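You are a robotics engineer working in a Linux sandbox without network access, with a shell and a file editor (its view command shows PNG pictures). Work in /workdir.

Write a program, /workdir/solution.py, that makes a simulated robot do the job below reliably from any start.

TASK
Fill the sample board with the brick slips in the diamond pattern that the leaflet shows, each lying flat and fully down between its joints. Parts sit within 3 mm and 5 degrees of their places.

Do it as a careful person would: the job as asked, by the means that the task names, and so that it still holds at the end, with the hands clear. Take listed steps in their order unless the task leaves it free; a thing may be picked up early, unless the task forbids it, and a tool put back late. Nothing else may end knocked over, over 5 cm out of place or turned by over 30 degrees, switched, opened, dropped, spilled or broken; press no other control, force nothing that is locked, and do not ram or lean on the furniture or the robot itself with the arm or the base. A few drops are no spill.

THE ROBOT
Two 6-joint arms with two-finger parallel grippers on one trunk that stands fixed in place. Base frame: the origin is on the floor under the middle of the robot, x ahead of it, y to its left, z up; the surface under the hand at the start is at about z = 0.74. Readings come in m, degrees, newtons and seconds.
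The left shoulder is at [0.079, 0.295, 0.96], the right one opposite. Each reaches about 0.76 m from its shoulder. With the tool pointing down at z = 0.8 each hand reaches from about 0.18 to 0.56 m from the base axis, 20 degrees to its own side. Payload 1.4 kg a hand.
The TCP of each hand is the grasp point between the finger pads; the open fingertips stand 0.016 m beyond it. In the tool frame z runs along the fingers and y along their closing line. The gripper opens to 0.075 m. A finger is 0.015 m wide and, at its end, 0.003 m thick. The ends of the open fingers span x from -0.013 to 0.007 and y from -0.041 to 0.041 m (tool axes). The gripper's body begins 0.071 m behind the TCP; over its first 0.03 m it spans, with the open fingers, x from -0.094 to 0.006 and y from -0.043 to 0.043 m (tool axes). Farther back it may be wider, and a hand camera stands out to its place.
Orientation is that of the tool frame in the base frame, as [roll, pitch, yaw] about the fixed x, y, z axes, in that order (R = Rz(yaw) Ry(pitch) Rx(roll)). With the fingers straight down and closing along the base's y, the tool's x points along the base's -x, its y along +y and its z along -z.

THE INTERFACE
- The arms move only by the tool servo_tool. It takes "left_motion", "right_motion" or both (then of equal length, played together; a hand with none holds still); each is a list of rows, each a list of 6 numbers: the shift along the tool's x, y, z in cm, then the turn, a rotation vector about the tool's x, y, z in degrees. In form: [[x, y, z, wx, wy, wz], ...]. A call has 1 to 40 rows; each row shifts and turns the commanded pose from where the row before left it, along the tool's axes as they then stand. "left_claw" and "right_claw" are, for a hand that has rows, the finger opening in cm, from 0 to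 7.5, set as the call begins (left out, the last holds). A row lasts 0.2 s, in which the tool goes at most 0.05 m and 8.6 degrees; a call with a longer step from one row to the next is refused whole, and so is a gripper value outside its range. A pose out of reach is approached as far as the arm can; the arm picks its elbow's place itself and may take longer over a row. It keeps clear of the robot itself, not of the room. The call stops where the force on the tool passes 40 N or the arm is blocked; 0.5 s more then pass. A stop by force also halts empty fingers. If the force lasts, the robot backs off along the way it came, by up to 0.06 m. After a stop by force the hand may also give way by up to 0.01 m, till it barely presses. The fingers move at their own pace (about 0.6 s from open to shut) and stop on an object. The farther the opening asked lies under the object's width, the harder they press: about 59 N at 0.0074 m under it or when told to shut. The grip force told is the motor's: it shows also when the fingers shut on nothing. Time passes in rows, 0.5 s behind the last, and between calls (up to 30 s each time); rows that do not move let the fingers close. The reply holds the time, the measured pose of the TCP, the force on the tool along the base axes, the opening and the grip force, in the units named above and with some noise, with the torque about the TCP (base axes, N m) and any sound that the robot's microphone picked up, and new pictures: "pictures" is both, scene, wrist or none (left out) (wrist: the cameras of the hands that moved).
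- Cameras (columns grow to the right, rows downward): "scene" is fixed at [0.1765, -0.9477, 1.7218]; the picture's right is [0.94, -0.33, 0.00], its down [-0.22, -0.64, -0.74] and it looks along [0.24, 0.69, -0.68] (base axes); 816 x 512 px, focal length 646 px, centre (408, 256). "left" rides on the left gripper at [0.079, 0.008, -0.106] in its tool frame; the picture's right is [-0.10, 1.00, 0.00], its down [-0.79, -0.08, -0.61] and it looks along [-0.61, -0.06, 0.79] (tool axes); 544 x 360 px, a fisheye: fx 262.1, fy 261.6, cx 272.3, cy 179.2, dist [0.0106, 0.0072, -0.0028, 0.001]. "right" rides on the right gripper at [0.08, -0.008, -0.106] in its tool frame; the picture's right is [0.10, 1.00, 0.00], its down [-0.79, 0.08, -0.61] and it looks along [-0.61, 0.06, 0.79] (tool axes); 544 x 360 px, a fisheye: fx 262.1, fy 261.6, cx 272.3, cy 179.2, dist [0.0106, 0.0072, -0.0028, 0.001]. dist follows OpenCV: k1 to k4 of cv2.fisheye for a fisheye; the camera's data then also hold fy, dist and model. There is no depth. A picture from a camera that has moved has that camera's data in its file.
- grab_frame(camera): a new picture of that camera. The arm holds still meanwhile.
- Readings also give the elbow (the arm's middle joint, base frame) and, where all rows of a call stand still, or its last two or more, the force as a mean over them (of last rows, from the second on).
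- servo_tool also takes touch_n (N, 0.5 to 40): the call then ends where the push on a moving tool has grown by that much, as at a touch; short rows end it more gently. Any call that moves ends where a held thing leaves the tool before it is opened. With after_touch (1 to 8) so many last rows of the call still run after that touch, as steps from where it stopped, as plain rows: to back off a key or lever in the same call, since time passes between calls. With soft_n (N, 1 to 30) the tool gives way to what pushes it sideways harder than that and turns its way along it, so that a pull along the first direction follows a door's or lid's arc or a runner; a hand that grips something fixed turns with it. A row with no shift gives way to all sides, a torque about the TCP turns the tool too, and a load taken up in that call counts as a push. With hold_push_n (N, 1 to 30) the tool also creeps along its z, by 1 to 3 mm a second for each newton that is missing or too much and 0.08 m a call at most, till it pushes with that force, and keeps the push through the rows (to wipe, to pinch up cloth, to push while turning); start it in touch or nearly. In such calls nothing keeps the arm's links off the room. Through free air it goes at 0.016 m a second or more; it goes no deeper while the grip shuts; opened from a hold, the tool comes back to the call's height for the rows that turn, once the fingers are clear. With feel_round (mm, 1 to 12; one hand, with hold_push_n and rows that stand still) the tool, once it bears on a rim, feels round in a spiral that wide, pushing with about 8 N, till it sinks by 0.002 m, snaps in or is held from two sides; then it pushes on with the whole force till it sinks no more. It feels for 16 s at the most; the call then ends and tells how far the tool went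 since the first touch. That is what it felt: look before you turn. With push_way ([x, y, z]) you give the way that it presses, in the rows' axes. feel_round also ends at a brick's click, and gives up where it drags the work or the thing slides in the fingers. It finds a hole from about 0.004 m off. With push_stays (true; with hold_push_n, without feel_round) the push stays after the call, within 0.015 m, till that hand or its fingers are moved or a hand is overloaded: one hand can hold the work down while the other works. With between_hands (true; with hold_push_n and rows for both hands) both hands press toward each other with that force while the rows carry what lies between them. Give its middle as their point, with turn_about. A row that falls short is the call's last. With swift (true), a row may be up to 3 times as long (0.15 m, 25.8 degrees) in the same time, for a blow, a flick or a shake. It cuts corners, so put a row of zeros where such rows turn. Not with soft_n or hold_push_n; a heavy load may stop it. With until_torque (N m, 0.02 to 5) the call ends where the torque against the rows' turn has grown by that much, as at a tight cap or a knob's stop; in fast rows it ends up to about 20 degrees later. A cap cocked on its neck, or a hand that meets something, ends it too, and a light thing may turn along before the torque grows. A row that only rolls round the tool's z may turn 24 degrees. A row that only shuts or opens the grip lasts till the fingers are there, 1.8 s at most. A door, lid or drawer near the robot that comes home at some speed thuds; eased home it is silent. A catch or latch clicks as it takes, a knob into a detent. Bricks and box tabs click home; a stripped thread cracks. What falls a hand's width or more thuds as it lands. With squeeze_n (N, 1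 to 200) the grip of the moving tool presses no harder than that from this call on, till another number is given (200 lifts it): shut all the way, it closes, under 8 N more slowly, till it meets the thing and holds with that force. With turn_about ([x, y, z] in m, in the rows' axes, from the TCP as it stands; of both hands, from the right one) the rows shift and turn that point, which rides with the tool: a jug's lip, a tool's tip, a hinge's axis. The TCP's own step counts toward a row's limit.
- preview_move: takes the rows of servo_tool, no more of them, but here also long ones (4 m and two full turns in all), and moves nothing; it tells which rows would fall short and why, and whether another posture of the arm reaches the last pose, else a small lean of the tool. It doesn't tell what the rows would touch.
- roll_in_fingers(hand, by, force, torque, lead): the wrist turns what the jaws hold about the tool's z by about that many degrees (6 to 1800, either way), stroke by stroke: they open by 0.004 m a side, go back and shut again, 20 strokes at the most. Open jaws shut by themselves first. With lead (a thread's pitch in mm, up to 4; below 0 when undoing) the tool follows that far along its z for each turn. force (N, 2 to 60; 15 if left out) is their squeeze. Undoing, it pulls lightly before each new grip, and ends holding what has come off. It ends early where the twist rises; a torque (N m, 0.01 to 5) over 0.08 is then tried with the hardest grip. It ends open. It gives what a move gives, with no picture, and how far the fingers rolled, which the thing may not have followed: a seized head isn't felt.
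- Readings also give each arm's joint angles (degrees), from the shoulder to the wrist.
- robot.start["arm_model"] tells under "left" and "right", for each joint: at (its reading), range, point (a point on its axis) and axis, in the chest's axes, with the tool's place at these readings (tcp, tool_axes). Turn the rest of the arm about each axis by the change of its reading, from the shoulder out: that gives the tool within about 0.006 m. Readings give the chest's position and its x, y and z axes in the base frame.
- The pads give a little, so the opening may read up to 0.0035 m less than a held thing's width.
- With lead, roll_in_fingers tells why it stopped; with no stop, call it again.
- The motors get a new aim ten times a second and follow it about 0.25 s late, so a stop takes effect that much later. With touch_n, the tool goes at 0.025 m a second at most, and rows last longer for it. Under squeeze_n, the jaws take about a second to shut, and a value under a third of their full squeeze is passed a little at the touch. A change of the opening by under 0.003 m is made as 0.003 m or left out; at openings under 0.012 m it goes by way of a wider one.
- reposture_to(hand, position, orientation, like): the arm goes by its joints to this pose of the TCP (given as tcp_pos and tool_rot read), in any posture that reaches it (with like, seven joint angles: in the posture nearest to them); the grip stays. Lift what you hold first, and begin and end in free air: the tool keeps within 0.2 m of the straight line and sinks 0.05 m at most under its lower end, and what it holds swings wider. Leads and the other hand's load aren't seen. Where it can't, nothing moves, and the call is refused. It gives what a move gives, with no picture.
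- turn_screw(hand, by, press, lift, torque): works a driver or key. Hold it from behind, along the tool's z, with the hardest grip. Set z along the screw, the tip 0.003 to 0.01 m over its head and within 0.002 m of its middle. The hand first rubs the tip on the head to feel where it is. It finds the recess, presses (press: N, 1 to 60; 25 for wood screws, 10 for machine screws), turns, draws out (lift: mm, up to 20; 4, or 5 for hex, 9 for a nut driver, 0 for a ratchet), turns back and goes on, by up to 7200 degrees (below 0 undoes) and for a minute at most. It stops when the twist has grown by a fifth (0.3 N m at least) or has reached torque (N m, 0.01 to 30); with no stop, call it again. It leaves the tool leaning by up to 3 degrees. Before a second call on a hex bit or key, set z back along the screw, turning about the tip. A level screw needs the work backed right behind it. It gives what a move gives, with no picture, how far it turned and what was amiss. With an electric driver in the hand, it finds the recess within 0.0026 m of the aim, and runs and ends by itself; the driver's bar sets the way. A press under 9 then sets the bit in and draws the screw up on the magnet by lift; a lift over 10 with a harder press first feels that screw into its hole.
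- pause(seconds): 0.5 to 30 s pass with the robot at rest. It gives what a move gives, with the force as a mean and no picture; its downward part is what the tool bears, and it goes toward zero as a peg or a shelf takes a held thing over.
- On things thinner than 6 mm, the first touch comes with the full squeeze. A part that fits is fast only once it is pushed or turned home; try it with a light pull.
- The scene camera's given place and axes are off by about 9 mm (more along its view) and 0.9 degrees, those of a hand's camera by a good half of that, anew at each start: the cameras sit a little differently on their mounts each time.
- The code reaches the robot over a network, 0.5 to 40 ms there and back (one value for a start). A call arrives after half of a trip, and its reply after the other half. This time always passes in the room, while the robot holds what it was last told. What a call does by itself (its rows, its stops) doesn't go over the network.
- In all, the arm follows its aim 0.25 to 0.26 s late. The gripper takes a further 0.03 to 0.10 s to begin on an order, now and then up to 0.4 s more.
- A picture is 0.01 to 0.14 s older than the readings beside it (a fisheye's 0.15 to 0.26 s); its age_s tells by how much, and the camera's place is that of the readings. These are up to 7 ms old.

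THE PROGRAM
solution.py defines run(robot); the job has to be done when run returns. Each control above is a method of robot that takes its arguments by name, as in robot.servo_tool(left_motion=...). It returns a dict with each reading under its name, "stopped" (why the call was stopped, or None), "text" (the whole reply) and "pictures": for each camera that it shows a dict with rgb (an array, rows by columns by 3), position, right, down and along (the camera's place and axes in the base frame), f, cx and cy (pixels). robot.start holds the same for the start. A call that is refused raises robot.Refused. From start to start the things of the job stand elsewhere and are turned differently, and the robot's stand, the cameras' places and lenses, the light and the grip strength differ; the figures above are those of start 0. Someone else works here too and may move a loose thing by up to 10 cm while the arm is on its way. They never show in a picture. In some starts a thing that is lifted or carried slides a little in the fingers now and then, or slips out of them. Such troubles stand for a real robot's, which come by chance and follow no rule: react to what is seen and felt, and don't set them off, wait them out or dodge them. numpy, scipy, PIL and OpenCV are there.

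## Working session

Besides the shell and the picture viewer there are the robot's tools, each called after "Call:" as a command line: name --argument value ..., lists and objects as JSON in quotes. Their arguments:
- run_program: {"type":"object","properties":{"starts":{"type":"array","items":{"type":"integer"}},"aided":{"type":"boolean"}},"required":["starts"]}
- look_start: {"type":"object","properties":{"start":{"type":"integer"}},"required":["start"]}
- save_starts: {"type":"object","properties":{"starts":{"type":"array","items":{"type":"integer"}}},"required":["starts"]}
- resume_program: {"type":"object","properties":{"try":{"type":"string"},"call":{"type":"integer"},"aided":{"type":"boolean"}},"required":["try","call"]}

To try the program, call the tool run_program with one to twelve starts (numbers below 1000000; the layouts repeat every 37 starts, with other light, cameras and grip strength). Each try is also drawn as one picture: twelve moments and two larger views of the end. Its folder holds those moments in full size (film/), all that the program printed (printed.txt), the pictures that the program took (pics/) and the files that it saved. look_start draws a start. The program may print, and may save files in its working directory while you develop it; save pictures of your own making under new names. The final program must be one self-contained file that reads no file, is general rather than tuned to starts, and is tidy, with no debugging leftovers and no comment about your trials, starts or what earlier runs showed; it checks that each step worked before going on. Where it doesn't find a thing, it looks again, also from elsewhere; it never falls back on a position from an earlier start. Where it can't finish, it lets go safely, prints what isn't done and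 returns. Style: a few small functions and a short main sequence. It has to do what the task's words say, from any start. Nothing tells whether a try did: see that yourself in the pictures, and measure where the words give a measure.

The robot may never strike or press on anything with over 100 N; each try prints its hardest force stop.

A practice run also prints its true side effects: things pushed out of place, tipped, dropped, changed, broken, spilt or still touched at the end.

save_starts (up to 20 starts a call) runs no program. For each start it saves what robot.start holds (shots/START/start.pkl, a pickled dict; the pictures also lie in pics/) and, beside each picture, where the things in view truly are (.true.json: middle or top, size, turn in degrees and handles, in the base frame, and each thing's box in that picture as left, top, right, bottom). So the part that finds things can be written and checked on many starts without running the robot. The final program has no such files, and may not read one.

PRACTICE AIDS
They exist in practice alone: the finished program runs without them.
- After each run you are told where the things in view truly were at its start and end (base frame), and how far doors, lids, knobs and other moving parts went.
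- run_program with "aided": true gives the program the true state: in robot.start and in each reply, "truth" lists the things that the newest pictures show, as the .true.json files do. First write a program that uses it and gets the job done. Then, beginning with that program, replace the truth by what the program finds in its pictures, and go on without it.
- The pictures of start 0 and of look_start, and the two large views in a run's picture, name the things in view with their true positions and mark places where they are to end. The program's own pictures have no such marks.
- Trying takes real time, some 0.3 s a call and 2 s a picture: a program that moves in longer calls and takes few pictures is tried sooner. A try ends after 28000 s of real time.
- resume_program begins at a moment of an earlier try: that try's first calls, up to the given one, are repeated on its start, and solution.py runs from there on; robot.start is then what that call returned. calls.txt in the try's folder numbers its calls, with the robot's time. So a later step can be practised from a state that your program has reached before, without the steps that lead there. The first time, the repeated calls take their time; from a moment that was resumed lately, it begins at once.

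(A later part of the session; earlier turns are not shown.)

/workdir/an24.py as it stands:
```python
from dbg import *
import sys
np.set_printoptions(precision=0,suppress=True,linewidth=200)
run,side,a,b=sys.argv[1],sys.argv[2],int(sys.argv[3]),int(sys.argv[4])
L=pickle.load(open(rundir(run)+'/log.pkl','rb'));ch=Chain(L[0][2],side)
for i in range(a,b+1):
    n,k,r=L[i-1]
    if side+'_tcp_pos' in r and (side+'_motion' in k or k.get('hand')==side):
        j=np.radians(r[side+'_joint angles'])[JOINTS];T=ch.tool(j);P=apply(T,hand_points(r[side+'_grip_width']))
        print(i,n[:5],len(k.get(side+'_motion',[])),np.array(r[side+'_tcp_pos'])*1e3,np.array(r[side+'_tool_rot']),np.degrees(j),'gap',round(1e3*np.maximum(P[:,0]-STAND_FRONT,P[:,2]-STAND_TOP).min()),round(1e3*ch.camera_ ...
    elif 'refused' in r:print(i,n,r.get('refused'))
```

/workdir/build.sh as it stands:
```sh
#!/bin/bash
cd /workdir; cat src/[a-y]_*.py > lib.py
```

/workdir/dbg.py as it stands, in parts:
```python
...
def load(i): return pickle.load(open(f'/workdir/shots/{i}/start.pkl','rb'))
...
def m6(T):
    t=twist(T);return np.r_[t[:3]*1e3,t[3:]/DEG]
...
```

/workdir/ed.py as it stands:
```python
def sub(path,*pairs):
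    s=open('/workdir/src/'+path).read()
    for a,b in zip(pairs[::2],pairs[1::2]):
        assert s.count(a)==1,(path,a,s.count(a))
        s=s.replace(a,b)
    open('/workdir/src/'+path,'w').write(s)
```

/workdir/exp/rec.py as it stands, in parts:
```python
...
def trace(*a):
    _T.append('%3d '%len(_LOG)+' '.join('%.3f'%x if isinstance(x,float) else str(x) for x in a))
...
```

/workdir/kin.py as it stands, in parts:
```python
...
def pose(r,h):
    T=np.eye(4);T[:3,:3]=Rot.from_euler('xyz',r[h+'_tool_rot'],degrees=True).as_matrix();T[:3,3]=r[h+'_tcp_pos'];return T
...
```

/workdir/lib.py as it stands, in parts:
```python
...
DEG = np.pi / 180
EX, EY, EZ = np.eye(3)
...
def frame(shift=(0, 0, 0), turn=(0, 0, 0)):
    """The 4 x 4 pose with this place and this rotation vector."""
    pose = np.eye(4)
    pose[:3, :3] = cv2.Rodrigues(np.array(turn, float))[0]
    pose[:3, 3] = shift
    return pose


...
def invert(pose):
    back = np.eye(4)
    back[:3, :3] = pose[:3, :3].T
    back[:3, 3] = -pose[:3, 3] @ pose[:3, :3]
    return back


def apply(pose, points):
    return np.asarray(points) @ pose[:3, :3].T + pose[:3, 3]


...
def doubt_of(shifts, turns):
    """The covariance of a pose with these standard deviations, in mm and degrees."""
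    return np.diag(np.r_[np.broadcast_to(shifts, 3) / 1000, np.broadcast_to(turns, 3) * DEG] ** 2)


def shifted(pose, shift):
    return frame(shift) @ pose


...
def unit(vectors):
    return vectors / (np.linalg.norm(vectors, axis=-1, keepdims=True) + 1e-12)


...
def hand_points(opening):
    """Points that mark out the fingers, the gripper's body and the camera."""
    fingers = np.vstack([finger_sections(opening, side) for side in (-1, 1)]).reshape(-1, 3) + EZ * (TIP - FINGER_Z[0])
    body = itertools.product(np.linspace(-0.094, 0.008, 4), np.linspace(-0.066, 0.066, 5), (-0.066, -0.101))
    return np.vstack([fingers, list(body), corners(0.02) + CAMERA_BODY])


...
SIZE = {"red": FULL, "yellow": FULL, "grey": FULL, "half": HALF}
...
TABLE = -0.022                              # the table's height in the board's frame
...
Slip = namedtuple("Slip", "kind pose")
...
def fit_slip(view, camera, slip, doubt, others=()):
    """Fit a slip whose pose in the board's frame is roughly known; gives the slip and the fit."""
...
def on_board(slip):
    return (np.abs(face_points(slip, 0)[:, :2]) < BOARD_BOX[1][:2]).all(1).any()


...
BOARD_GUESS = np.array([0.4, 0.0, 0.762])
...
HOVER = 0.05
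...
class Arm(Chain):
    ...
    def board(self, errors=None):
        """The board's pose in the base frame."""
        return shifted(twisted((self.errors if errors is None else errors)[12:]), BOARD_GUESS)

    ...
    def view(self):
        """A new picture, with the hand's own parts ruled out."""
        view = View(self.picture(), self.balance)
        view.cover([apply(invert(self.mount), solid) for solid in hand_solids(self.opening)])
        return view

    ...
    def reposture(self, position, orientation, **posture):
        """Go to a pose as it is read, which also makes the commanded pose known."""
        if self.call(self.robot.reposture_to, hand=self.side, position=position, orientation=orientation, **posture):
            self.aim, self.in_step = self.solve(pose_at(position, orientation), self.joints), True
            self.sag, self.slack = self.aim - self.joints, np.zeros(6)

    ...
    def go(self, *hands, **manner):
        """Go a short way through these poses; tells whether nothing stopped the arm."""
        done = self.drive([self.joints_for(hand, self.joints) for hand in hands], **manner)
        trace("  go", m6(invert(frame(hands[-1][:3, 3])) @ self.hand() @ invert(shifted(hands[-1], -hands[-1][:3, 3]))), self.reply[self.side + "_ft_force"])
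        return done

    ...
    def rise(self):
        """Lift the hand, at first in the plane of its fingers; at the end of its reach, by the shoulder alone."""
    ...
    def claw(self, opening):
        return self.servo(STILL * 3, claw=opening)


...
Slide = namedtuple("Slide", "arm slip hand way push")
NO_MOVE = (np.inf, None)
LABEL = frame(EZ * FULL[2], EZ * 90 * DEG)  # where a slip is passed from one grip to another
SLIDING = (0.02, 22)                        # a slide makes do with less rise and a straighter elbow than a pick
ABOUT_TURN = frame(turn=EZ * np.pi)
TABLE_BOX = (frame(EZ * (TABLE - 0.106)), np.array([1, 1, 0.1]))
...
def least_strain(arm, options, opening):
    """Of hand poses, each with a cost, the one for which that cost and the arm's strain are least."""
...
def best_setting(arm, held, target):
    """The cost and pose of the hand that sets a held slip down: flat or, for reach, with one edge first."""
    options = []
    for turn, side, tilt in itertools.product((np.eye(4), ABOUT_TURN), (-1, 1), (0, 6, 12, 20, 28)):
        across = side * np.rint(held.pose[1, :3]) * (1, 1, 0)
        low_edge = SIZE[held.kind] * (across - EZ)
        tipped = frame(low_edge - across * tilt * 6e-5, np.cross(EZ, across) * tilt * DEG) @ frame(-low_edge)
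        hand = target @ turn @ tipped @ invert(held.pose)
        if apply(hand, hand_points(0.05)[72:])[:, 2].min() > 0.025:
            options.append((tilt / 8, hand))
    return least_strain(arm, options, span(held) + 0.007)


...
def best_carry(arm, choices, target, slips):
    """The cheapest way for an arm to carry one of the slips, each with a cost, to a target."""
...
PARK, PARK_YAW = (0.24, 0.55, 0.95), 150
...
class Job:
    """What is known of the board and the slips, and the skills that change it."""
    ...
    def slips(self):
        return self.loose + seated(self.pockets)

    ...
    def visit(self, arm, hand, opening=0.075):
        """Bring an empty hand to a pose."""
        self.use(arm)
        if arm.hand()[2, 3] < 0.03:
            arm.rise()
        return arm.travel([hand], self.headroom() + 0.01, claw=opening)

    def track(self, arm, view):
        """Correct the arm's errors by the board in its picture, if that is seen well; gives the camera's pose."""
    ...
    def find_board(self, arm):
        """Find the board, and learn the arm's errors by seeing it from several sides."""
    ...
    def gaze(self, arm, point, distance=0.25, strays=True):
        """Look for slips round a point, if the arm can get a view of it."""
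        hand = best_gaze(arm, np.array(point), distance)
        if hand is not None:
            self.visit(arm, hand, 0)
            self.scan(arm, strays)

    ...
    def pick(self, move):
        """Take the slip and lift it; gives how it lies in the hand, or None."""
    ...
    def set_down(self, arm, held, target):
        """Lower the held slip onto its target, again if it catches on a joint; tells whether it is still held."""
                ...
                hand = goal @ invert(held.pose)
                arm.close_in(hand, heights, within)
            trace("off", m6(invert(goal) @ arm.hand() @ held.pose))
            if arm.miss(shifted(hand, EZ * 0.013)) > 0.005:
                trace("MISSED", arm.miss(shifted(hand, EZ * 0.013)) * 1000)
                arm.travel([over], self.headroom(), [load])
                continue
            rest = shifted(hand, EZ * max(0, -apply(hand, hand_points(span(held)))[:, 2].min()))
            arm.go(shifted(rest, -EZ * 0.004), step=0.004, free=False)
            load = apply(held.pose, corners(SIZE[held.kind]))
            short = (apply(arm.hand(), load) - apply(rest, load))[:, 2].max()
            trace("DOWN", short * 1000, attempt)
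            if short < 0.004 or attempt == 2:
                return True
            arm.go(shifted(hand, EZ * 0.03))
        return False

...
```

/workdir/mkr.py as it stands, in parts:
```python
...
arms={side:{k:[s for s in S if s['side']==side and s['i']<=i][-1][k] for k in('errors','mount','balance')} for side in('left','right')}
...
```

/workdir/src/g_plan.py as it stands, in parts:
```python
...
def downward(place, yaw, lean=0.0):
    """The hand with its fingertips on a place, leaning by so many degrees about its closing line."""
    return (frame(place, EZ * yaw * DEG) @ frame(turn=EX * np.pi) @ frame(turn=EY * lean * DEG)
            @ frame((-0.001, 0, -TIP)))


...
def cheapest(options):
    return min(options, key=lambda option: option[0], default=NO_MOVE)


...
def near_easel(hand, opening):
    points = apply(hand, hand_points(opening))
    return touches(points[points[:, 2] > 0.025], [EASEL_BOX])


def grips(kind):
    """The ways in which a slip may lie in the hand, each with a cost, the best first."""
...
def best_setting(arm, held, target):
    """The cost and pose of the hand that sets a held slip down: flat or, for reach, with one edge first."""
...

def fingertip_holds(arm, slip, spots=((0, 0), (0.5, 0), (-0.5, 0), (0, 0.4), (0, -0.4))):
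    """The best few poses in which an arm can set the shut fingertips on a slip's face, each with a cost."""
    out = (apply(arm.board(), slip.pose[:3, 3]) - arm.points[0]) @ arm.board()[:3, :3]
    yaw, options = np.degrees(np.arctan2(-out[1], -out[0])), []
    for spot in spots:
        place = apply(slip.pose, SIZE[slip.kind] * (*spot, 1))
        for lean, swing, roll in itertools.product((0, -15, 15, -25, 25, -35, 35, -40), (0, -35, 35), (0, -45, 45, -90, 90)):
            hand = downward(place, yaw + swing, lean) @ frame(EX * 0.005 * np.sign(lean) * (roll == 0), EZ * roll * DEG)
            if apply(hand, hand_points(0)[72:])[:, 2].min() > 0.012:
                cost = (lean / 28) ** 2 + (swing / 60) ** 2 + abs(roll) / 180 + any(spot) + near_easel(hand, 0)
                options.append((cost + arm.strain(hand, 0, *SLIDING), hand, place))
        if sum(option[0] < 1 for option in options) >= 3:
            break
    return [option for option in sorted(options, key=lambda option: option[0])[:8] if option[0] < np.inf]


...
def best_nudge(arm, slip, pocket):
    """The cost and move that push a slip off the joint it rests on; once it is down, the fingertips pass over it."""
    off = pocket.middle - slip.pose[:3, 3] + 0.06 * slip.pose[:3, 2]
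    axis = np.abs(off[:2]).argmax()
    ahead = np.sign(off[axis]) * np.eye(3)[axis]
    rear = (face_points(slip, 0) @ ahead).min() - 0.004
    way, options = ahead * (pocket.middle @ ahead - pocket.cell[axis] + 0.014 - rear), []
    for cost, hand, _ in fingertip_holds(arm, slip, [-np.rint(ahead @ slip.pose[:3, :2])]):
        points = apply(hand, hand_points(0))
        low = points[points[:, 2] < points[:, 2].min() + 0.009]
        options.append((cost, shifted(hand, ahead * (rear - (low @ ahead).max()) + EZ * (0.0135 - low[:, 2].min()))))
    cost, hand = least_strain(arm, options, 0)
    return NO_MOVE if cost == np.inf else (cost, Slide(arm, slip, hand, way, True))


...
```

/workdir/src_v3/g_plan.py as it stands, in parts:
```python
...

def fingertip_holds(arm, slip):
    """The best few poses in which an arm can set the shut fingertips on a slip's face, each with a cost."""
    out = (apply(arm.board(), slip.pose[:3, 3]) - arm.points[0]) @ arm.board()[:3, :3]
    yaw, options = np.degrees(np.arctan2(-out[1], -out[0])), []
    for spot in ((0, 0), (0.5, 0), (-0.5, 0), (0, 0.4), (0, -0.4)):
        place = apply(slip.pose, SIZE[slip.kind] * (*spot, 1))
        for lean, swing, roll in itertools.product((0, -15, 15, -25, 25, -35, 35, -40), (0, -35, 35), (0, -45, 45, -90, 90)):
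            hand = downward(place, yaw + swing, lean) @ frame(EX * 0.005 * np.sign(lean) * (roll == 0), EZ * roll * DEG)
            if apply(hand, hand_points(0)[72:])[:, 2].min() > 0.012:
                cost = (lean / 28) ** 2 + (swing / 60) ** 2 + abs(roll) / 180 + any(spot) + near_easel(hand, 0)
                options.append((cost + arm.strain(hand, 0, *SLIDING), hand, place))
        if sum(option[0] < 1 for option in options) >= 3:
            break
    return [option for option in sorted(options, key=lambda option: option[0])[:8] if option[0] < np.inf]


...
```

```bash
cd /workdir && cat > an33.py <<'E'
import glob,re,numpy as np,cv2,sys,collections
C=collections.defaultdict(list)
for f in sorted(glob.glob('runs/0*/trace.txt')):
    if int(f[5:8])<int(sys.argv[1]):continue
    cur=None
    for l in open(f):
        w=l.split()
        if len(w)<2:continue
        if w[1]=='setting':
            a,b=[np.array(x.split(),float) for x in re.findall(r'\[([^\]]*)\]',l)]
            R=cv2.Rodrigues(np.radians(a[3:]))[0];cur=dict(tilt=round(np.degrees(np.arccos(min(1,R[2,2])))/2)*2,i=w[0],d=[],held=b)
        elif cur and w[1]=='DOWN':cur['d'].append(round(float(w[2])))
        elif cur and w[1]=='CHECK' and cur['d']:
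            C[cur['tilt']].append((float(w[-1])<5,f[5:-10],cur['i'],w[2],w[3],cur['d'],w[-1]));cur=None
        elif w[1]=='CHOSE':cur=None
for t in sorted(C):
    print(t,len(C[t]),'bad',sum(not c[0] for c in C[t]),'retries',sum(len(c[5])>1 for c in C[t]))
    for c in C[t]:
        if not c[0] or len(c[5])>1 or t>0:print('    ',*c)
E
python an33.py 13; grep -l MISSED runs/024*/trace.txt
```

```text
0 122 bad 1 retries 4
     True 014_start47 157 half 1 [9, 30, 30] 0.039
     True 020_start46 346 half 3 [9, 0] 0.435
     False 020_start54 112 red 0 [5, 6, 6] 8.491
     True 024_start54 392 half 3 [4, 8, 4] 0.204
2 8 bad 0 retries 1
     True 013_start7 275 grey 3 [0] -0.880
     True 018_start56 159 half 1 [0] 0.164
     True 018_start56 301 grey 3 [-1] 2.223
     True 020_start81 209 grey 2 [0] 0.078
     True 024_start45 270 grey 3 [0] 3.674
     True 024_start81 178 half 1 [0] 0.472
     True 024_start81 228 grey 2 [7, 1] 0.341
     True 024_start81 319 grey 3 [1] 0.250
4 15 bad 0 retries 1
     True 013_start7 152 half 1 [-1] 0.231
     True 013_start7 198 grey 2 [0] 0.840
     True 014_start44 167 half 1 [0] 0.249
     True 014_start44 218 grey 2 [-1] 0.178
     True 018_start44 160 half 1 [-2] 0.173
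     True 018_start44 206 grey 2 [-1] 0.353
     True 020_start46 299 grey 3 [-1] -0.007
     True 020_start81 160 half 1 [-1] 0.265
     True 020_start81 251 grey 3 [-1] 0.138
     True 024_start41 88 red 0 [4, -1] 2.345
     True 024_start41 225 grey 2 [0] 0.522
     True 024_start41 271 grey 3 [0] -0.333
     True 024_start41 294 grey 3 [1] 0.123
     True 024_start45 40 yellow 0 [-2] -0.121
     True 024_start54 358 half 3 [-1] 0.392
6 9 bad 0 retries 0
     True 013_start10 62 red 0 [3] 0.063
     True 013_start11 88 red 0 [-1] -0.349
     True 014_start47 63 red 0 [-1] 0.262
     True 014_start47 322 half 3 [-3] 0.311
     True 018_start44 253 grey 3 [0] -0.231
     True 018_start47 61 red 0 [0] -0.086
     True 018_start47 327 half 3 [0] 0.277
     True 020_start37 38 yellow 0 [1] 0.026
     True 024_start41 130 grey 1 [-1] -0.564
8 3 bad 0 retries 0
     True 014_start44 263 grey 3 [1] 0.139
     True 020_start54 361 grey 3 [-2] -0.165
     True 024_start81 288 grey 3 [0] 0.128
10 1 bad 0 retries 0
     True 024_start54 331 grey 3 [-1] -0.508
12 10 bad 0 retries 0
     True 013_start7 245 grey 3 [0] 0.149
     True 020_start37 61 red 0 [1] 0.064
     True 020_start37 128 grey 1 [-1] -0.176
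     True 020_start37 329 half 3 [-1] 0.100
     True 020_start46 79 red 0 [0] -0.058
     True 020_start46 275 grey 3 [0] 0.194
     True 020_start54 176 red 0 [-2] 0.129
     True 020_start54 288 grey 2 [-2] -0.093
     True 020_start54 454 red 4 [-1] 0.245
     True 024_start54 459 red 4 [-1] 0.429
14 1 bad 0 retries 0
     True 018_start56 64 red 0 [-2] -0.212
16 3 bad 0 retries 0
     True 013_start10 260 grey 3 [-1] 0.808
     True 020_start37 250 grey 3 [0] 0.119
     True 020_start46 202 half 1 [0] -0.063
18 5 bad 0 retries 0
     True 013_start11 39 yellow 0 [-1] -0.883
     True 020_start37 198 grey 2 [-1] 0.068
     True 020_start54 154 red 0 [-3] -0.148
     True 020_start54 244 half 1 [-1] 0.202
     True 024_start54 122 red 0 [0] -0.332
20 11 bad 1 retries 0
     True 013_start7 354 yellow 4 [0] 0.540
     True 014_start44 376 yellow 4 [0] 0.112
     True 014_start47 255 grey 3 [0] 0.532
     True 018_start56 378 yellow 4 [1] 0.236
     True 018_start56 410 red 4 [2] 0.222
     True 020_start81 366 yellow 4 [1] 0.415
     False 020_start81 575 red 4 [-1] 14.598
     True 024_start54 210 half 1 [-1] 0.289
     True 024_start54 260 grey 2 [-2] 0.095
     True 024_start81 410 yellow 4 [1] 0.368
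     True 024_start81 481 red 4 [-1] -0.048
22 1 bad 0 retries 0
     True 018_start56 205 grey 2 [0] 0.020
24 1 bad 0 retries 0
     True 020_start37 176 half 1 [-1] -0.173
28 4 bad 0 retries 0
     True 014_start44 458 red 4 [1] 0.134
     True 018_start44 700 red 4 [1] 0.219
     True 018_start56 483 red 4 [1] 1.466
     True 020_start54 335 grey 3 [0] -0.083
32 2 bad 0 retries 0
     True 013_start10 87 red 0 [-1] -0.408
     True 013_start11 250 grey 3 [-1] 3.992
36 1 bad 0 retries 0
     True 018_start47 159 half 1 [-1] -0.094
38 3 bad 0 retries 0
     True 013_start10 161 half 1 [-2] -0.124
     True 018_start47 252 grey 3 [-1] 0.633
     True 024_start54 307 grey 3 [-1] -0.112
40 1 bad 0 retries 0
     True 020_start37 397 red 4 [1] 0.664
42 2 bad 0 retries 0
     True 014_start44 74 red 0 [-1] 0.088
     True 024_start41 441 red 4 [0] 0.071
44 1 bad 0 retries 0
     True 018_start44 61 red 0 [-1] -0.553
46 2 bad 0 retries 0
     True 013_start7 61 red 0 [-1] 0.163
     True 018_start56 268 grey 3 [1] 0.237
48 2 bad 0 retries 0
     True 013_start10 210 grey 2 [-1] 3.573
     True 018_start47 276 grey 3 [0] -0.477
50 3 bad 0 retries 0
     True 020_start81 66 red 0 [-1] 0.033
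     True 020_start81 332 half 3 [0] 0.018
     True 024_start81 64 red 0 [-1] 0.146
52 1 bad 0 retries 0
     True 014_start47 276 grey 3 [0] -0.562
60 2 bad 0 retries 0
     True 014_start47 208 grey 2 [0] 0.692
     True 018_start44 669 red 4 [1] 0.077
66 1 bad 0 retries 0
     True 018_start47 206 grey 2 [0] 0.058
108 1 bad 0 retries 0
     True 020_start37 84 red 0 [-2] -0.336
120 2 bad 0 retries 0
     True 018_start47 84 red 0 [-1] -0.109
     True 024_start54 54 yellow 0 [-1] -0.214
122 1 bad 0 retries 0
     True 014_start47 86 red 0 [0] -0.071
136 1 bad 1 retries 0
     False 020_start81 523 red 4 [-1] 12.916
138 1 bad 0 retries 0
     True 020_start46 152 grey 1 [-1] -0.102
146 1 bad 0 retries 0
     True 020_start54 384 half 3 [-2] 0.397
160 1 bad 0 retries 0
     True 020_start46 101 red 0 [2] -0.029
168 2 bad 0 retries 0
     True 020_start37 227 grey 2 [1] 0.068
     True 020_start46 56 yellow 0 [2] -0.156
172 1 bad 0 retries 0
     True 024_start45 292 grey 3 [1] -0.035
174 4 bad 0 retries 0
     True 013_start10 38 yellow 0 [-1] -0.066
     True 013_start11 137 grey 1 [-1] 0.075
     True 014_start47 38 yellow 0 [0] -0.090
     True 018_start47 38 yellow 0 [-1] -0.045
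178 1 bad 0 retries 0
     True 013_start7 388 red 4 [0] 0.031
180 24 bad 2 retries 1
     True 013_start10 112 grey 1 [0] -1.143
     True 013_start10 505 red 4 [0] 0.171
     True 013_start7 221 grey 2 [0] -0.228
     True 013_start7 323 half 3 [0] -0.048
     True 014_start44 241 grey 2 [-1] 0.305
     True 014_start44 344 half 3 [0] -0.061
     False 014_start44 411 red 4 [-1] 13.292
     True 014_start47 109 grey 1 [0] -0.661
     True 014_start47 132 grey 1 [1] -0.214
     True 018_start44 229 grey 2 [0] -0.310
     True 018_start44 349 half 3 [0] -0.012
     True 018_start47 110 grey 1 [0] -0.542
     True 018_start47 135 grey 1 [1] -0.218
     True 018_start47 407 red 4 [0] 0.432
     True 018_start56 247 grey 2 [0] 0.437
     True 020_start46 425 red 4 [1] 0.309
     True 020_start54 39 yellow 0 [-1] -0.354
     True 020_start54 64 red 0 [9, 16, 9] 3.153
     True 020_start54 198 grey 1 [-3] -0.305
     True 020_start81 230 grey 2 [3] 0.163
     True 024_start54 147 grey 1 [0] -0.057
     True 024_start81 261 grey 2 [3] 0.138
     True 024_start81 376 half 3 [-1] -0.028
     False 024_start81 441 red 4 [-3] 12.881
runs/024_start54/trace.txt
```

```bash
cd /workdir && python - <<'E'
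from ed import sub
sub('g_plan.py',
'''def fingertip_holds(arm, slip, spots=((0, 0), (0.5, 0), (-0.5, 0), (0, 0.4), (0, -0.4))):
''','''def fingertip_holds(arm, slip):
''','''    for spot in spots:
''','''    for spot in ((0, 0), (0.5, 0), (-0.5, 0), (0, 0.4), (0, -0.4)):
''',
'''    for cost, hand, _ in fingertip_holds(arm, slip, [-np.rint(ahead @ slip.pose[:3, :2])]):
        points = apply(hand, hand_points(0))
        low = points[points[:, 2] < points[:, 2].min() + 0.009]
        options.append((cost, shifted(hand, ahead * (rear - (low @ ahead).max()) + EZ * (0.0135 - low[:, 2].min()))))
''','''    for yaw, lean, tilt in itertools.product(range(0, 360, 45), (0, -15, 15, -30, 30), (0, -12, 12, -24, 24, 36)):
        hand = frame(slip.pose[:3, 3], EY * tilt * DEG) @ downward(np.zeros(3), yaw, lean)
        points = apply(hand, hand_points(0))
        tips = points[points[:, 2] < points[:, 2].min() + 0.009]
        hand = shifted(hand, ahead * (rear - (tips @ ahead).max()) + EZ * (0.0135 - tips[:, 2].min()))
        if apply(hand, hand_points(0)[72:])[:, 2].min() > 0.025 and not near_easel(hand, 0):
            options.append(((lean / 28) ** 2 + (tilt / 20) ** 2 + 0.5 * (yaw % 90 > 0), hand))
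''')
E
./build.sh; cat > an34.py <<'E'
from dbg import *
import time
class R:pass
rng=np.random.default_rng(1)
for pos in((.325,0),(.325,.05),(.325,-.1),(.475,0),(.475,.1)):
  for k in range(4):
    r=R();r.start=load(int(rng.integers(20)));job=Job(r);pos3=np.array([*pos,.762])
    for a in job.arms:a.errors=np.r_[rng.normal(size=6)*np.radians([.7,.8,.8,2.5,2.5,2.5]),np.zeros(6),pos3-BOARD_GUESS,0,0,0]
    out=[];t=time.time()
    for p in job.pockets:
        if p.course!=(4 if pos[0]<.4 else 0):continue
        o=[]
        for ah in(EX,-EX,EY):
            s=Slip(p.kind,frame(p.seat[:3,3]+EZ*.005-ah*.001,np.cross(EZ,ah)*(11 if ah[0] else 5.5)*DEG)@frame(turn=EZ*90*DEG))
            o.append(cheapest([best_nudge(a,s,p) for a in job.arms])[0])
        st=min(best_setting(a,grips(p.kind)[0][1],p.seat)[0] for a in job.arms)
        out.append('%.1f|'%st+'/'.join('%.1f'%x for x in o))
    print(pos,out,round((time.time()-t)/9,2))
E
python an34.py
```

```text
(0.325, 0) ['2.5|2.7/0.0/0.0', '2.5|2.6/0.0/0.0', '2.5|2.7/0.0/0.0'] 0.69
(0.325, 0) ['2.5|4.2/0.0/0.0', '2.8|4.4/0.0/0.1', '2.5|4.1/0.0/0.0'] 0.68
(0.325, 0) ['2.5|1.2/0.0/0.0', '2.5|0.8/0.0/0.0', '2.7|1.6/0.0/0.0'] 0.6
(0.325, 0) ['3.2|inf/0.0/0.0', '3.2|inf/0.0/0.0', '3.4|inf/0.0/0.0'] 0.71
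(0.325, 0.05) ['2.5|inf/0.2/0.3', '2.6|inf/0.2/0.0', '2.5|1.3/0.0/0.3'] 0.71
(0.325, 0.05) ['2.9|inf/0.0/0.0', '3.0|inf/0.0/0.0', '3.5|5.2/0.0/0.0'] 0.68
(0.325, 0.05) ['3.2|inf/0.0/0.0', '2.6|inf/0.1/0.3', '3.4|inf/0.0/0.0'] 0.72
(0.325, 0.05) ['2.5|1.2/0.0/0.0', '2.5|2.0/0.0/0.0', '2.5|1.1/0.0/0.0'] 0.59
(0.325, -0.1) ['2.5|4.2/0.0/0.0', '3.0|inf/0.0/0.6', '2.5|1.3/0.0/0.0'] 0.84
(0.325, -0.1) ['2.6|inf/0.0/0.0', 'inf|inf/0.0/0.7', '2.9|inf/0.0/0.0'] 0.87
(0.325, -0.1) ['3.3|inf/0.0/0.0', '3.4|inf/0.0/0.6', '3.3|inf/0.0/0.0'] 0.85
(0.325, -0.1) ['2.5|4.5/0.0/0.0', '2.7|4.1/0.0/0.3', '2.5|4.5/0.0/0.0'] 0.83
(0.475, 0) ['inf|1.3/2.3/0.9', '1.7|0.4/1.5/0.4', '1.9|0.4/1.5/1.3'] 1.08
(0.475, 0) ['inf|1.3/2.3/1.2', '2.0|0.4/1.5/0.4', '1.7|0.4/1.5/1.2'] 0.94
(0.475, 0) ['inf|1.4/2.3/0.7', '1.5|0.4/1.4/0.4', '1.5|0.4/1.4/0.9'] 1.05
(0.475, 0) ['inf|1.3/2.3/1.1', '1.8|0.4/1.5/0.4', '2.3|0.5/1.5/1.3'] 1.02
(0.475, 0.1) ['2.0|0.5/1.5/1.5', 'inf|1.1/2.0/0.7', '0.9|0.1/0.6/0.4'] 0.97
(0.475, 0.1) ['1.7|0.4/1.5/1.2', 'inf|1.1/2.0/0.8', '0.8|0.1/0.6/0.4'] 0.99
(0.475, 0.1) ['1.5|0.4/1.4/1.0', '4.5|1.1/2.0/0.6', '0.8|0.1/0.6/0.4'] 0.88
(0.475, 0.1) ['2.1|0.6/1.5/1.5', 'inf|1.1/1.9/0.6', '0.9|0.1/0.6/0.4'] 0.98
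```

```bash
cd /workdir && sed -n 446,454p runs/024_start81/calls.txt | cut -c1-200; python an24.py 024_start81 right 447 453; cat > exp/rel.py <<'E'

def tell(robot,what,near=(.205,-.06,.762)):
    T=robot.grab_frame(camera='right')['truth']
    t=min(T,key=lambda t:np.linalg.norm(np.array(t['centre'])-near));print(what,np.round((np.array(t['centre'])-near)*1e3,1),t['yaw'],t['tilt'])
def exp(job,robot):
    arm=job.arms[1];arm.in_step=True
    tell(robot,'held');print(m6(arm.hand()),arm.opening)
    arm.claw(.057);tell(robot,'open');print(m6(arm.hand()),arm.opening,arm.reply['right_ft_force'])
    arm.rise();tell(robot,'risen')
E
python mkr.py 024_start81 450 exp/rel.py
```

```text
446 930.6 s grab_frame
447 931.9 s servo_tool
448 933.1 s servo_tool
449 934.6 s servo_tool
450 936.0 s servo_tool
451 938.1 s servo_tool
452 938.2 s grab_frame
453 940.7 s servo_tool
454 940.8 s grab_frame
448 servo 3 [211. -59. 799.] [160.  -1. -89.] [ 54.  35. 106.  53.  75. -38.] gap 3 218 51 [-1. -1. -1.]  
449 servo 3 [210. -58. 796.] [160.  -1. -89.] [ 54.  35. 106.  52.  74. -38.] gap 3 220 51 [-1. -1. -1.]  
450 servo 5 [210. -59. 788.] [160.  -1. -89.] [ 54.  36. 106.  51.  74. -38.] gap 3 223 50 [ 0. -1. -0.]  
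451 servo 3 [207. -59. 790.] [159.  -1. -90.] [ 54.  36. 106.  52.  74. -38.] gap 2 221 57 [-0. -1.  0.]  
452 servo 8 [213. -60. 841.] [158.  -2. -90.] [ 54.  31. 101.  63.  74. -39.] gap 10 205 57 [ 1.  0. -0.]  
```

Call:
resume_program --try "024_start81" --call 449 --aided true

```text
start 81: the program ran to its end; ended at 938 s after 5 calls; force stops 0; side effects: none; picture: runs/025_start81/film.png
truly, at the start (base frame, m): red brick slip middle [0.504, -0.213, 0.75], turned -105.0 degrees; yellow brick slip middle [0.297, 0.458, 0.75], turned -81.0 degrees; red brick slip middle [0.184, -0.353, 0.75], turned -107.0 degrees; red half slip middle [0.472, -0.36, 0.75], turned -72.0 degrees; grey brick slip middle [0.283, 0.325, 0.75], turned -97.0 degrees; grey brick slip middle [0.297, -0.2, 0.75], turned -85.0 degrees; red half slip middle [0.543, 0.354, 0.75], turned -94.0 degrees; grey brick slip middle [0.28, -0.359, 0.75], turned -92.0 degrees; grey brick slip middle [0.377, -0.197, 0.75], turned -88.0 degrees; red half slip middle [0.363, -0.313, 0.75], turned -92.0 degrees; grey brick slip middle [0.442, 0.303, 0.75], turned -86.0 degrees; grey brick slip middle [0.198, -0.211, 0.75], turned -84.0 degrees; red half slip middle [0.431, 0.406, 0.75], turned -105.0 degrees; red brick slip middle [0.36, 0.331, 0.75], turned -92.0 degrees; yellow brick slip middle [0.198, 0.301, 0.75], turned -80.0 degrees; red brick slip middle [0.182, 0.474, 0.75], turned -68.0 degrees
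truly, at the end (base frame, m): red brick slip middle [0.445, -0.059, 0.762], turned 90.0 degrees; yellow brick slip middle [0.445, 0.05, 0.762], turned -90.0 degrees; red brick slip middle [0.203, -0.059, 0.768], turned -91.0 degrees; red half slip middle [0.385, -0.087, 0.762], turned 90.0 degrees; grey brick slip middle [0.386, 0.105, 0.762], turned -90.0 degrees; grey brick slip middle [0.325, 0.16, 0.762], turned -89.0 degrees; red half slip middle [0.384, 0.187, 0.762], turned 90.0 degrees; grey brick slip middle [0.264, -0.004, 0.762], turned 90.0 degrees; grey brick slip middle [0.325, -0.059, 0.762], turned 90.0 degrees; red half slip middle [0.264, 0.187, 0.762], turned -90.0 degrees; grey brick slip middle [0.384, -0.005, 0.762], turned -90.0 degrees; grey brick slip middle [0.265, 0.105, 0.762], turned 90.0 degrees; red half slip middle [0.265, -0.087, 0.762], turned 90.0 degrees; red brick slip middle [0.446, 0.159, 0.762], turned -90.0 degrees; yellow brick slip middle [0.205, 0.05, 0.762], turned -90.0 degrees; red brick slip middle [0.182, 0.474, 0.75], turned -68.0 degrees
held [ 0.  1.  9.] -90.0 14
[-114.8 -108.8   21.5  115.9 -116.6  -20.8] 0.0503
open [-2.  1.  6.] -91.0 15
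[-117.6 -108.6   23.2  115.1 -116.5  -21.5] 0.0574 [0.0, -0.1, 1.5]
risen [-2.  1.  6.] -91.0 15
```

```bash
cd /workdir && python - <<'E'
from ed import sub
sub('g_plan.py',
'''        tipped = frame(low_edge - across * tilt * 6e-5, np.cross(EZ, across) * tilt * DEG) @ frame(-low_edge)
''','''        tipped = frame(low_edge - across * tilt * VAR[0], np.cross(EZ, across) * tilt * DEG) @ frame(-low_edge)
''','''itertools.product((np.eye(4), ABOUT_TURN), (-1, 1), (0, 6, 12, 20, 28)):''','''itertools.product((np.eye(4), ABOUT_TURN), (-1, 1), TILTS):''',
'''NO_MOVE = (np.inf, None)
''','''NO_MOVE = (np.inf, None)
TILTS = (0, 6, 12, 20, 28)
VAR = [0, 0.004]
''')
sub('h_job.py','''            arm.go(shifted(rest, -EZ * 0.004), step=0.004, free=False)
''','''            arm.go(shifted(rest, VAR[1] * unit(goal[:3, 2] * (1, 1, 0)) - EZ * 0.004), step=0.004, free=False)
''')
E
cat > exp/tilt.py <<'E'

def run(robot):
    global TILTS,best_setting
    job=Job(robot);arm=job.arms[1];bs=best_setting;rng=np.random.default_rng(0)
    for a in job.arms:a.reposture([PARK[0], a.sign * PARK[1], PARK[2]], [180, 0, a.sign * PARK_YAW])
    job.find_board(arm)
    for x in (-0.1, 0.02, 0.14):job.gaze(arm,(x,-.39,TABLE),.33,strays=False)
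    pocket=[p for p in job.pockets if p.course==3 and p.kind=='grey' and p.middle[1]<0][0]
    for n in range(24):
        tilt=(12,20,28,6)[n//2%4];VAR[:]=((6e-5,0),(0,.004))[n%2]
        for _ in range(6):
            ch=[(-3*on_board(s)-2*s.pose[0,3],s) for s in job.loose if s.kind=='grey']
            _,move=best_carry(arm,ch,pocket.seat,job.slips())
            if move is None:return
            job.visit(arm,shifted(move.hand,EZ*HOVER),move.opening)
            v=arm.view();cam=job.track(arm,v);s,f=fit_slip(v,cam,move.slip,doubt_of(4,(8,5,4)))
            _,move=best_carry(arm,[(0,s)],pocket.seat,[]);held=job.pick(move)
            if held:break
            arm.claw(.06);arm.rise()
        def forced(arm,held,target):
            o=[]
            for turn,side in itertools.product((np.eye(4),ABOUT_TURN),(-1,1)):
                across=side*np.rint(held.pose[1,:3])*(1,1,0);low=SIZE[held.kind]*(across-EZ)
                g=target@turn@frame(low-across*tilt*VAR[0],np.cross(EZ,across)*tilt*DEG)@frame(-low)
                if g[0,2]>0:o.append((0,g@invert(held.pose)))
            return least_strain(arm,o,.057)
        best_setting=forced;done=job.set_down(arm,held,pocket.seat);best_setting=bs
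        arm.claw(.057);arm.rise();job.gaze(arm,pocket.middle,.22);pocket.filled=False
        c=apply(arm.board(),pocket.middle);T=robot.grab_frame(camera='right')['truth'];t=min(T,key=lambda t:np.linalg.norm(np.array(t['centre'])-c))
        print(n,'tilt',tilt,'var',n%2,done,t['centre'],t['tilt'])
        if not any(on_board(s) for s in job.loose):job.loose.append(Slip('grey',pocket.seat.copy()))
E
./build.sh; cat lib.py exp/tilt.py exp/rec.py > solution.py; sed 's/array//g; s/  */ /g' runs/024_start54/trace.txt | awk '$1>=66 && $1<=100' | cut -c1-160
```

```text
 66 board 0.837 332 [ 0.3 1.3 -0.1 0.3 -0.3 -0.1]
 66 CHECK yellow 0 0.000 4 0.955 False 0.532 -0.214
 66 CHOSE red 0 0.266 ('Carry', False, 'right', ([ 140.1, -251.7, -13.1, -0.1, -0.2, 89.9]))
 69 board 0.000 2 [ 0. -0. 0. 0. 0. 0.]
 69 scan 15 [('red', 141, -248, -12, 0, 0, 90), ('half', 156, -378, -12, 0, 0, 111), ('grey', 40, -270, -14, 0, 0, 98), ('grey', -36, -277, -14, -1, 0, 90)]
 69 CHOSE red 0 -0.036 ('Carry', False, 'right', ([ 141.3, -247.7, -12.5, -0.4, 0.3, 90.4]))
 70 go [-2.7 -1.1 0.1 0.1 0.3 -0.2] [-2.3, -0.8, -0.7]
 71 go [ 0.4 0.2 -2.4 -0.2 0.1 0.1] [-2.6, -0.8, -0.2]
 72 go [ 0.1 -0.6 0.7 -0.2 0.1 0.1] [3.4, -0.1, -0.6]
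 73 go [ 0.5 0.1 1.3 0.1 -0.5 0.1] [-1.4, -0.5, 0.6]
 74 width 0.050 51.800
 76 held False 0.826 69 [-0.4 0.1 -1.5 0.5 1.2 0. ]
 76 board 0.000 2 [ 0. -0. 0. 0. 0. 0.]
 76 setting [ 0. 0. 0. 11.1 -179.7 0. ] [ 0.6 -0.1 15.7 -178.7 0.1 17. ]
 79 held False 0.868 68 [ 0.2 0.1 -0.7 0.3 -1.2 0. ]
 79 board 0.765 353 [ 8.5 10.2 2.9 -0.1 0. 0.4]
 79 go [-11.8 -9. 9.3 -1. -0.2 -0.1] [-3.7, -3.3, -1.1]
 80 held False 0.855 69 [ 0. 0. 0. 0.2 0. -0. ]
 80 board 0.744 352 [-0.2 0.1 -0.3 -0.1 0.1 0.1]
 80 go [-11.8 -9.2 20.6 -1. -0.5 -0.1] [-3.7, -3.3, -1.1]
 80 off [ 9.5 -11.6 35.6 0.5 -1. -0.1]
 80 MISSED 17.746
 81 held False 0.870 69 [-0.1 -0. -0.1 -0.1 -0. 0. ]
 81 board 0.750 352 [ 0. -0.1 -0. -0.1 -0. 0. ]
 81 go [-11.8 -9.1 9.4 -1. -0.3 -0.1] [-3.7, -3.3, -1.1]
 82 held False 0.868 68 [ 0. -0. 0.1 0.1 0.1 0. ]
 82 board 0.757 350 [-0.1 0. -0.2 -0.1 0.1 0.1]
 82 go [-11.9 -9.2 20.5 -0.9 -0.5 -0.1] [-3.7, -3.3, -1.1]
 82 off [ 9.5 -11.7 35.5 0.5 -0.9 -0.1]
 82 MISSED 17.770
 83 held False 0.857 70 [-0. -0. -0. -0. 0. 0.]
 83 board 0.749 350 [-0. -0.1 -0. -0. 0. 0. ]
 83 go [-11.9 -9.2 9.4 -0.9 -0.4 -0.1] [-3.7, -3.3, -1.1]
 84 held False 0.857 70 [-0.1 0. -0.1 -0.2 -0. -0.1]
 84 board 0.759 352 [-0. 0. -0.1 -0. 0. 0. ]
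 84 go [-11.8 -9.1 20.4 -0.9 -0.3 -0.2] [-3.7, -3.3, -1.1]
 84 off [ 9.4 -11.7 35.4 0.3 -0.9 -0.2]
 84 MISSED 17.744
 87 go [ 0.7 0.3 1.3 -0.1 -0.1 -0. ] [0.0, 0.4, -0.9]
 91 board 0.623 114 [ 1.9 -0.9 -3.4 0.7 -0.9 -0.2]
 91 scan 15 [('red', 135, -238, -12, 0, 0, 91), ('grey', 26, -272, -11, 0, 0, 99), ('grey', -49, -279, -11, 0, 0, 90)]
 91 CHOSE red 0 0.116 ('Carry', False, 'right', ([ 135.1, -237.9, -11.8, -0.1, -0. , 90.7]))
 93 board 0.343 35 [-7.6 -0. 0.6 0.1 0.4 0.1]
 93 scan 15 [('red', 137, -250, -13, 0, 0, 90), ('grey', -48, -291, -14, 0, 0, 90), ('grey', 29, -284, -13, 0, 0, 99)]
 93 CHOSE red 0 0.112 ('Carry', False, 'right', ([ 136.9, -250.3, -13.5, -0.1, 0.1, 90.3]))
 94 go [ 2.3 -0. 3.7 0.1 -0.5 -0.1] [0.4, 0.4, 0.9]
 95 go [-0.8 -0.1 -2.1 -0. -0.1 -0.1] [0.1, 0.3, 0.5]
 96 go [-0. -0.5 -0.9 -0. 0.1 -0.2] [-2.8, 0.1, 0.2]
 97 go [ 1.1 0.1 1.3 0. -0.2 0.2] [0.5, 0.4, 0.1]
 98 width 0.050 52.300
100 held False 0.946 56 [-0.8 -0. -2.6 -0.1 0.2 0. ]
100 board 0.385 13 [-7.6 6.4 4.5 0.2 0.4 0.5]
100 setting [ 0. 0. 0. -0. 0. 0.] [ 0.1 0. 16.4 178.8 -0.1 19.2]
```

Call:
run_program --starts '[81,56]' --aided true

```text
start 81: the program crashed; ended at 385 s after 231 calls; force stops 0; side effects: none; picture: runs/026_start81/film.png
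truly, at the start (base frame, m): red brick slip middle [0.504, -0.213, 0.75], turned -105.0 degrees; yellow brick slip middle [0.297, 0.458, 0.75], turned -81.0 degrees; red brick slip middle [0.184, -0.353, 0.75], turned -107.0 degrees; red half slip middle [0.472, -0.36, 0.75], turned -72.0 degrees; grey brick slip middle [0.283, 0.325, 0.75], turned -97.0 degrees; grey brick slip middle [0.297, -0.2, 0.75], turned -85.0 degrees; red half slip middle [0.543, 0.354, 0.75], turned -94.0 degrees; grey brick slip middle [0.28, -0.359, 0.75], turned -92.0 degrees; grey brick slip middle [0.377, -0.197, 0.75], turned -88.0 degrees; red half slip middle [0.363, -0.313, 0.75], turned -92.0 degrees; grey brick slip middle [0.442, 0.303, 0.75], turned -86.0 degrees; grey brick slip middle [0.198, -0.211, 0.75], turned -84.0 degrees; red half slip middle [0.431, 0.406, 0.75], turned -105.0 degrees; red brick slip middle [0.36, 0.331, 0.75], turned -92.0 degrees; yellow brick slip middle [0.198, 0.301, 0.75], turned -80.0 degrees; red brick slip middle [0.182, 0.474, 0.75], turned -68.0 degrees
truly, at the end (base frame, m): red brick slip middle [0.504, -0.213, 0.75], turned -105.0 degrees; yellow brick slip middle [0.297, 0.458, 0.75], turned -81.0 degrees; red brick slip middle [0.184, -0.353, 0.75], turned -107.0 degrees; red half slip middle [0.472, -0.36, 0.75], turned -72.0 degrees; grey brick slip middle [0.283, 0.325, 0.75], turned -97.0 degrees; grey brick slip middle [0.297, -0.2, 0.75], turned -85.0 degrees; red half slip middle [0.543, 0.354, 0.75], turned -94.0 degrees; grey brick slip middle [0.28, -0.359, 0.75], turned -92.0 degrees; grey brick slip middle [0.265, -0.005, 0.762], turned 90.0 degrees; red half slip middle [0.363, -0.313, 0.75], turned -92.0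 degrees; grey brick slip middle [0.442, 0.303, 0.75], turned -86.0 degrees; grey brick slip middle [0.198, -0.211, 0.75], turned -84.0 degrees; red half slip middle [0.431, 0.406, 0.75], turned -105.0 degrees; red brick slip middle [0.36, 0.331, 0.75], turned -92.0 degrees; yellow brick slip middle [0.198, 0.301, 0.75], turned -80.0 degrees; red brick slip middle [0.182, 0.474, 0.75], turned -68.0 degrees
0 tilt 12 var 0 True [0.264, -0.004, 0.762] 0
1 tilt 12 var 1 True [0.265, -0.005, 0.762] 0
2 tilt 20 var 0 True [0.265, -0.005, 0.762] 0
3 tilt 20 var 1 True [0.265, -0.005, 0.762] 0
4 tilt 28 var 0 True [0.266, -0.004, 0.762] 0
5 tilt 28 var 1 True [0.266, -0.005, 0.762] 0
6 tilt 6 var 0 True [0.265, -0.005, 0.762] 0
7 tilt 6 var 1 True [0.265, -0.005, 0.762] 0
8 tilt 12 var 0 True [0.265, -0.005, 0.762] 0
Traceback (most recent call last):
  File "solution.py", line 1448, in run
    try:_run2(robot)
        ~~~~~^^^^^^^
  File "solution.py", line 1434, in run
    try:_run(_Rec(robot))
        ~~~~^^^^^^^^^^^^^
  File "solution.py", line 1398, in run
    _,move=best_carry(arm,[(0,s)],pocket.seat,[]);held=job.pick(move)
                                                       ~~~~~~~~^^^^^^
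  File "solution.py", line 1232, in pick
    arm = move.arm
          ^^^^^^^^
AttributeError: 'NoneType' object has no attribute 'arm'

start 56: the program crashed; ended at 239 s after 147 calls; force stops 0; side effects: none; picture: runs/026_start56/film.png
truly, at the start (base frame, m): red brick slip middle [0.512, -0.251, 0.75], turned -180.0 degrees; yellow brick slip middle [0.29, 0.464, 0.75], turned -86.0 degrees; red brick slip middle [0.183, -0.365, 0.75], turned -101.0 degrees; red half slip middle [0.495, -0.349, 0.75], turned -72.0 degrees; grey brick slip middle [0.298, 0.315, 0.75], turned -90.0 degrees; grey brick slip middle [0.278, -0.232, 0.75], turned -95.0 degrees; red half slip middle [0.444, 0.453, 0.75], turned -89.0 degrees; grey brick slip middle [0.279, -0.395, 0.75], turned 59.0 degrees; grey brick slip middle [0.378, -0.221, 0.75], turned -108.0 degrees; red half slip middle [0.378, -0.33, 0.75], turned -90.0 degrees; grey brick slip middle [0.462, 0.332, 0.75], turned -103.0 degrees; grey brick slip middle [0.199, -0.231, 0.75], turned -87.0 degrees; red half slip middle [0.364, 0.432, 0.75], turned -78.0 degrees; red brick slip middle [0.37, 0.308, 0.75], turned -93.0 degrees; yellow brick slip middle [0.186, 0.324, 0.75], turned -80.0 degrees; red brick slip middle [0.19, 0.462, 0.75], turned -103.0 degrees
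truly, at the end (base frame, m): red brick slip middle [0.512, -0.251, 0.75], turned -180.0 degrees; yellow brick slip middle [0.29, 0.464, 0.75], turned -86.0 degrees; red brick slip middle [0.183, -0.365, 0.75], turned -101.0 degrees; red half slip middle [0.495, -0.349, 0.75], turned -72.0 degrees; grey brick slip middle [0.298, 0.315, 0.75], turned -90.0 degrees; grey brick slip middle [0.278, -0.232, 0.75], turned -95.0 degrees; red half slip middle [0.444, 0.453, 0.75], turned -89.0 degrees; grey brick slip middle [0.279, -0.395, 0.75], turned 59.0 degrees; grey brick slip middle [0.265, -0.005, 0.762], turned -91.0 degrees; red half slip middle [0.378, -0.33, 0.75], turned -90.0 degrees; grey brick slip middle [0.462, 0.332, 0.75], turned -103.0 degrees; grey brick slip middle [0.199, -0.231, 0.75], turned -87.0 degrees; red half slip middle [0.364, 0.432, 0.75], turned -78.0 degrees; red brick slip middle [0.37, 0.308, 0.75], turned -93.0 degrees; yellow brick slip middle [0.186, 0.324, 0.75], turned -80.0 degrees; red brick slip middle [0.19, 0.462, 0.75], turned -103.0 degrees
0 tilt 12 var 0 True [0.265, -0.005, 0.762] 0
1 tilt 12 var 1 True [0.265, -0.005, 0.762] 0
2 tilt 20 var 0 True [0.265, -0.005, 0.762] 0
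3 tilt 20 var 1 True [0.265, -0.005, 0.762] 0
4 tilt 28 var 0 True [0.265, -0.006, 0.762] 0
Traceback (most recent call last):
  File "solution.py", line 1448, in run
    try:_run2(robot)
        ~~~~~^^^^^^^
  File "solution.py", line 1434, in run
    try:_run(_Rec(robot))
        ~~~~^^^^^^^^^^^^^
  File "solution.py", line 1397, in run
    v=arm.view();cam=job.track(arm,v);s,f=fit_slip(v,cam,move.slip,doubt_of(4,(8,5,4)))
                     ~~~~~~~~~^^^^^^^
  File "solution.py", line 1443, in _tr
    held=tuple(fr.f_locals['held']) if 'held' in fr.f_locals else None,pocket=self.pockets.index(fr.f_locals['pocket']) if 'pocket' in fr.f_locals else None))
         ~~~~~^^^^^^^^^^^^^^^^^^^^^
TypeError: 'NoneType' object is not iterable
```

```bash
cd /workdir && for r in 026_start81 026_start56; do sed 's/array//g; s/  */ /g' runs/$r/trace.txt | tail -22 | cut -c1-160; echo; done; grep -h "DOWN" runs/026*/trace.txt | tr '\n' ';'
```

```text
213 go [ 0.4 -0.9 0.7 0.1 -0. -0.1] [-0.2, 0.4, 0.7]
214 width 0.050 51.800
216 held False 1.000 71 [ 0.3 0.1 -1.1 0. 0.4 -0.4]
216 board 0.829 368 [ 1. -2. 0.3 -0.2 0. -0.3]
216 setting [ 0. -1.9 5. 36.8 5.9 0.6] [ 1.3 -0.1 19.1 -180. -0.6 -0.7]
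218 held False 0.957 70 [-0.1 0.2 -0. 0.5 -0.1 -0. ]
218 board 0.825 360 [ 0.2 -0.4 -0.2 -0. 0.2 -0.1]
219 go [ 1.1 0.4 1. 0.4 -0.5 -0.1] [-0.8, -0.7, -1.5]
220 go [-0.9 -1.3 -0.9 -0.5 0.2 -0. ] [-1.3, -1.1, -1.5]
221 go [ 0.9 0.3 0.4 -0. -0.1 -0.1] [-0.3, -0.9, -1.4]
222 held False 0.986 70 [ 0. 0.1 -0.1 -0.1 -0. -0.2]
222 board 0.762 370 [-0.7 -0.6 -0. 0. 0. -0.1]
223 go [ 0.4 1.1 0.1 0.2 0.1 0.3] [0.3, 0.2, -1.7]
224 go [-0.2 0.2 0.3 0. 0.2 0.1] [-0.7, 0.1, -0.4]
224 off [-0.2 -3. 13. -0.2 0. 0.1]
225 go [-0.7 -0.1 1.2 0. 0.1 -0.2] [0.9, 2.0, 1.1]
225 DOWN -2.693 0
229 board 0.969 259 [-0.4 -0. -1.3 -0.1 0. 0. ]
229 CHECK grey 3 -0.055 4 0.897 False 0.752 0.333
229 scan 8 [('red', -140, -399, -11, 0, 0, 73), ('grey', -28, -251, -12, 0, 0, 95), ('grey', -128, -262, -14, 0, 0, 96)]
232 board 0.838 400 [-0.8 2.6 0.3 0.2 0. 0.4]
232 cpu 36.717

124 go [-0.2 -1. 0.3 -0. 0.2 0.1] [0.1, 1.0, -1.0]
125 go [-0.8 -0.6 0.4 0.1 -0. 0.1] [0.1, -0.1, -0.9]
126 held False 0.944 71 [ 0.3 0.2 0.4 0.1 -0.4 -0. ]
126 board 0.760 341 [-1. -0.8 -0.9 -0.2 -0. 0. ]
127 go [ 0.3 0. 0.8 -0.2 -0.1 -0. ] [-1.1, -0.4, -1.1]
128 go [ 0.7 0.1 -0.3 0.1 -0.1 -0.1] [-0.4, 0.2, -1.4]
128 off [-0.2 -5.3 11.5 0.1 0.2 -0.1]
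129 go [-1.4 -0. 3.5 0.2 0.3 -0.2] [-0.6, -0.3, 0.7]
129 DOWN -0.122 0
133 board 0.963 268 [ 1.9 0.4 1. 0.2 -0.2 -0. ]
133 CHECK grey 3 -0.055 4 0.845 False 0.793 0.380
133 scan 8 [('grey', -127, -282, -14, 0, 0, 93), ('grey', -48, -281, -12, 0, 0, 85)]
136 board 0.857 407 [-0.8 2.3 0.8 0.1 -0.3 0.6]
137 go [ 0.8 -0.6 1.6 0.2 -0.2 0.2] [-0.7, -1.0, -0.3]
138 go [-0.3 0.2 -0.2 -0.1 -0.1 0.3] [0.3, -0.9, 0.6]
139 go [ 0.7 -0.8 0.5 0.2 -0.2 -0. ] [0.2, 0.0, 0.4]
140 go [-0.9 1.1 1.3 0.1 0.2 0.1] [-0.2, 0.2, 0.5]
141 width 0.050 57.000
142 STOPPED stopped in row 8 (right hand): the held thing left the tool; the commanded pose is now the measured one []
143 GONE
148 board 0.843 408 [-0.9 -1. -1.2 -0.1 0.1 -0.2]
148 cpu 24.481

 37 DOWN -0.813 0; 60 DOWN -1.593 0; 83 DOWN -0.874 0;106 DOWN 0.727 0;129 DOWN -0.122 0; 34 DOWN 0.762 0; 60 DOWN -0.190 0; 83 DOWN -0.020 0;106 DOWN 0.051 0;132 DOWN 0.666 0;155 DOWN 2.840 0;178 DOWN -1.969 0;202 DOWN -0.946 0;225 DOWN -2.693 0;
```

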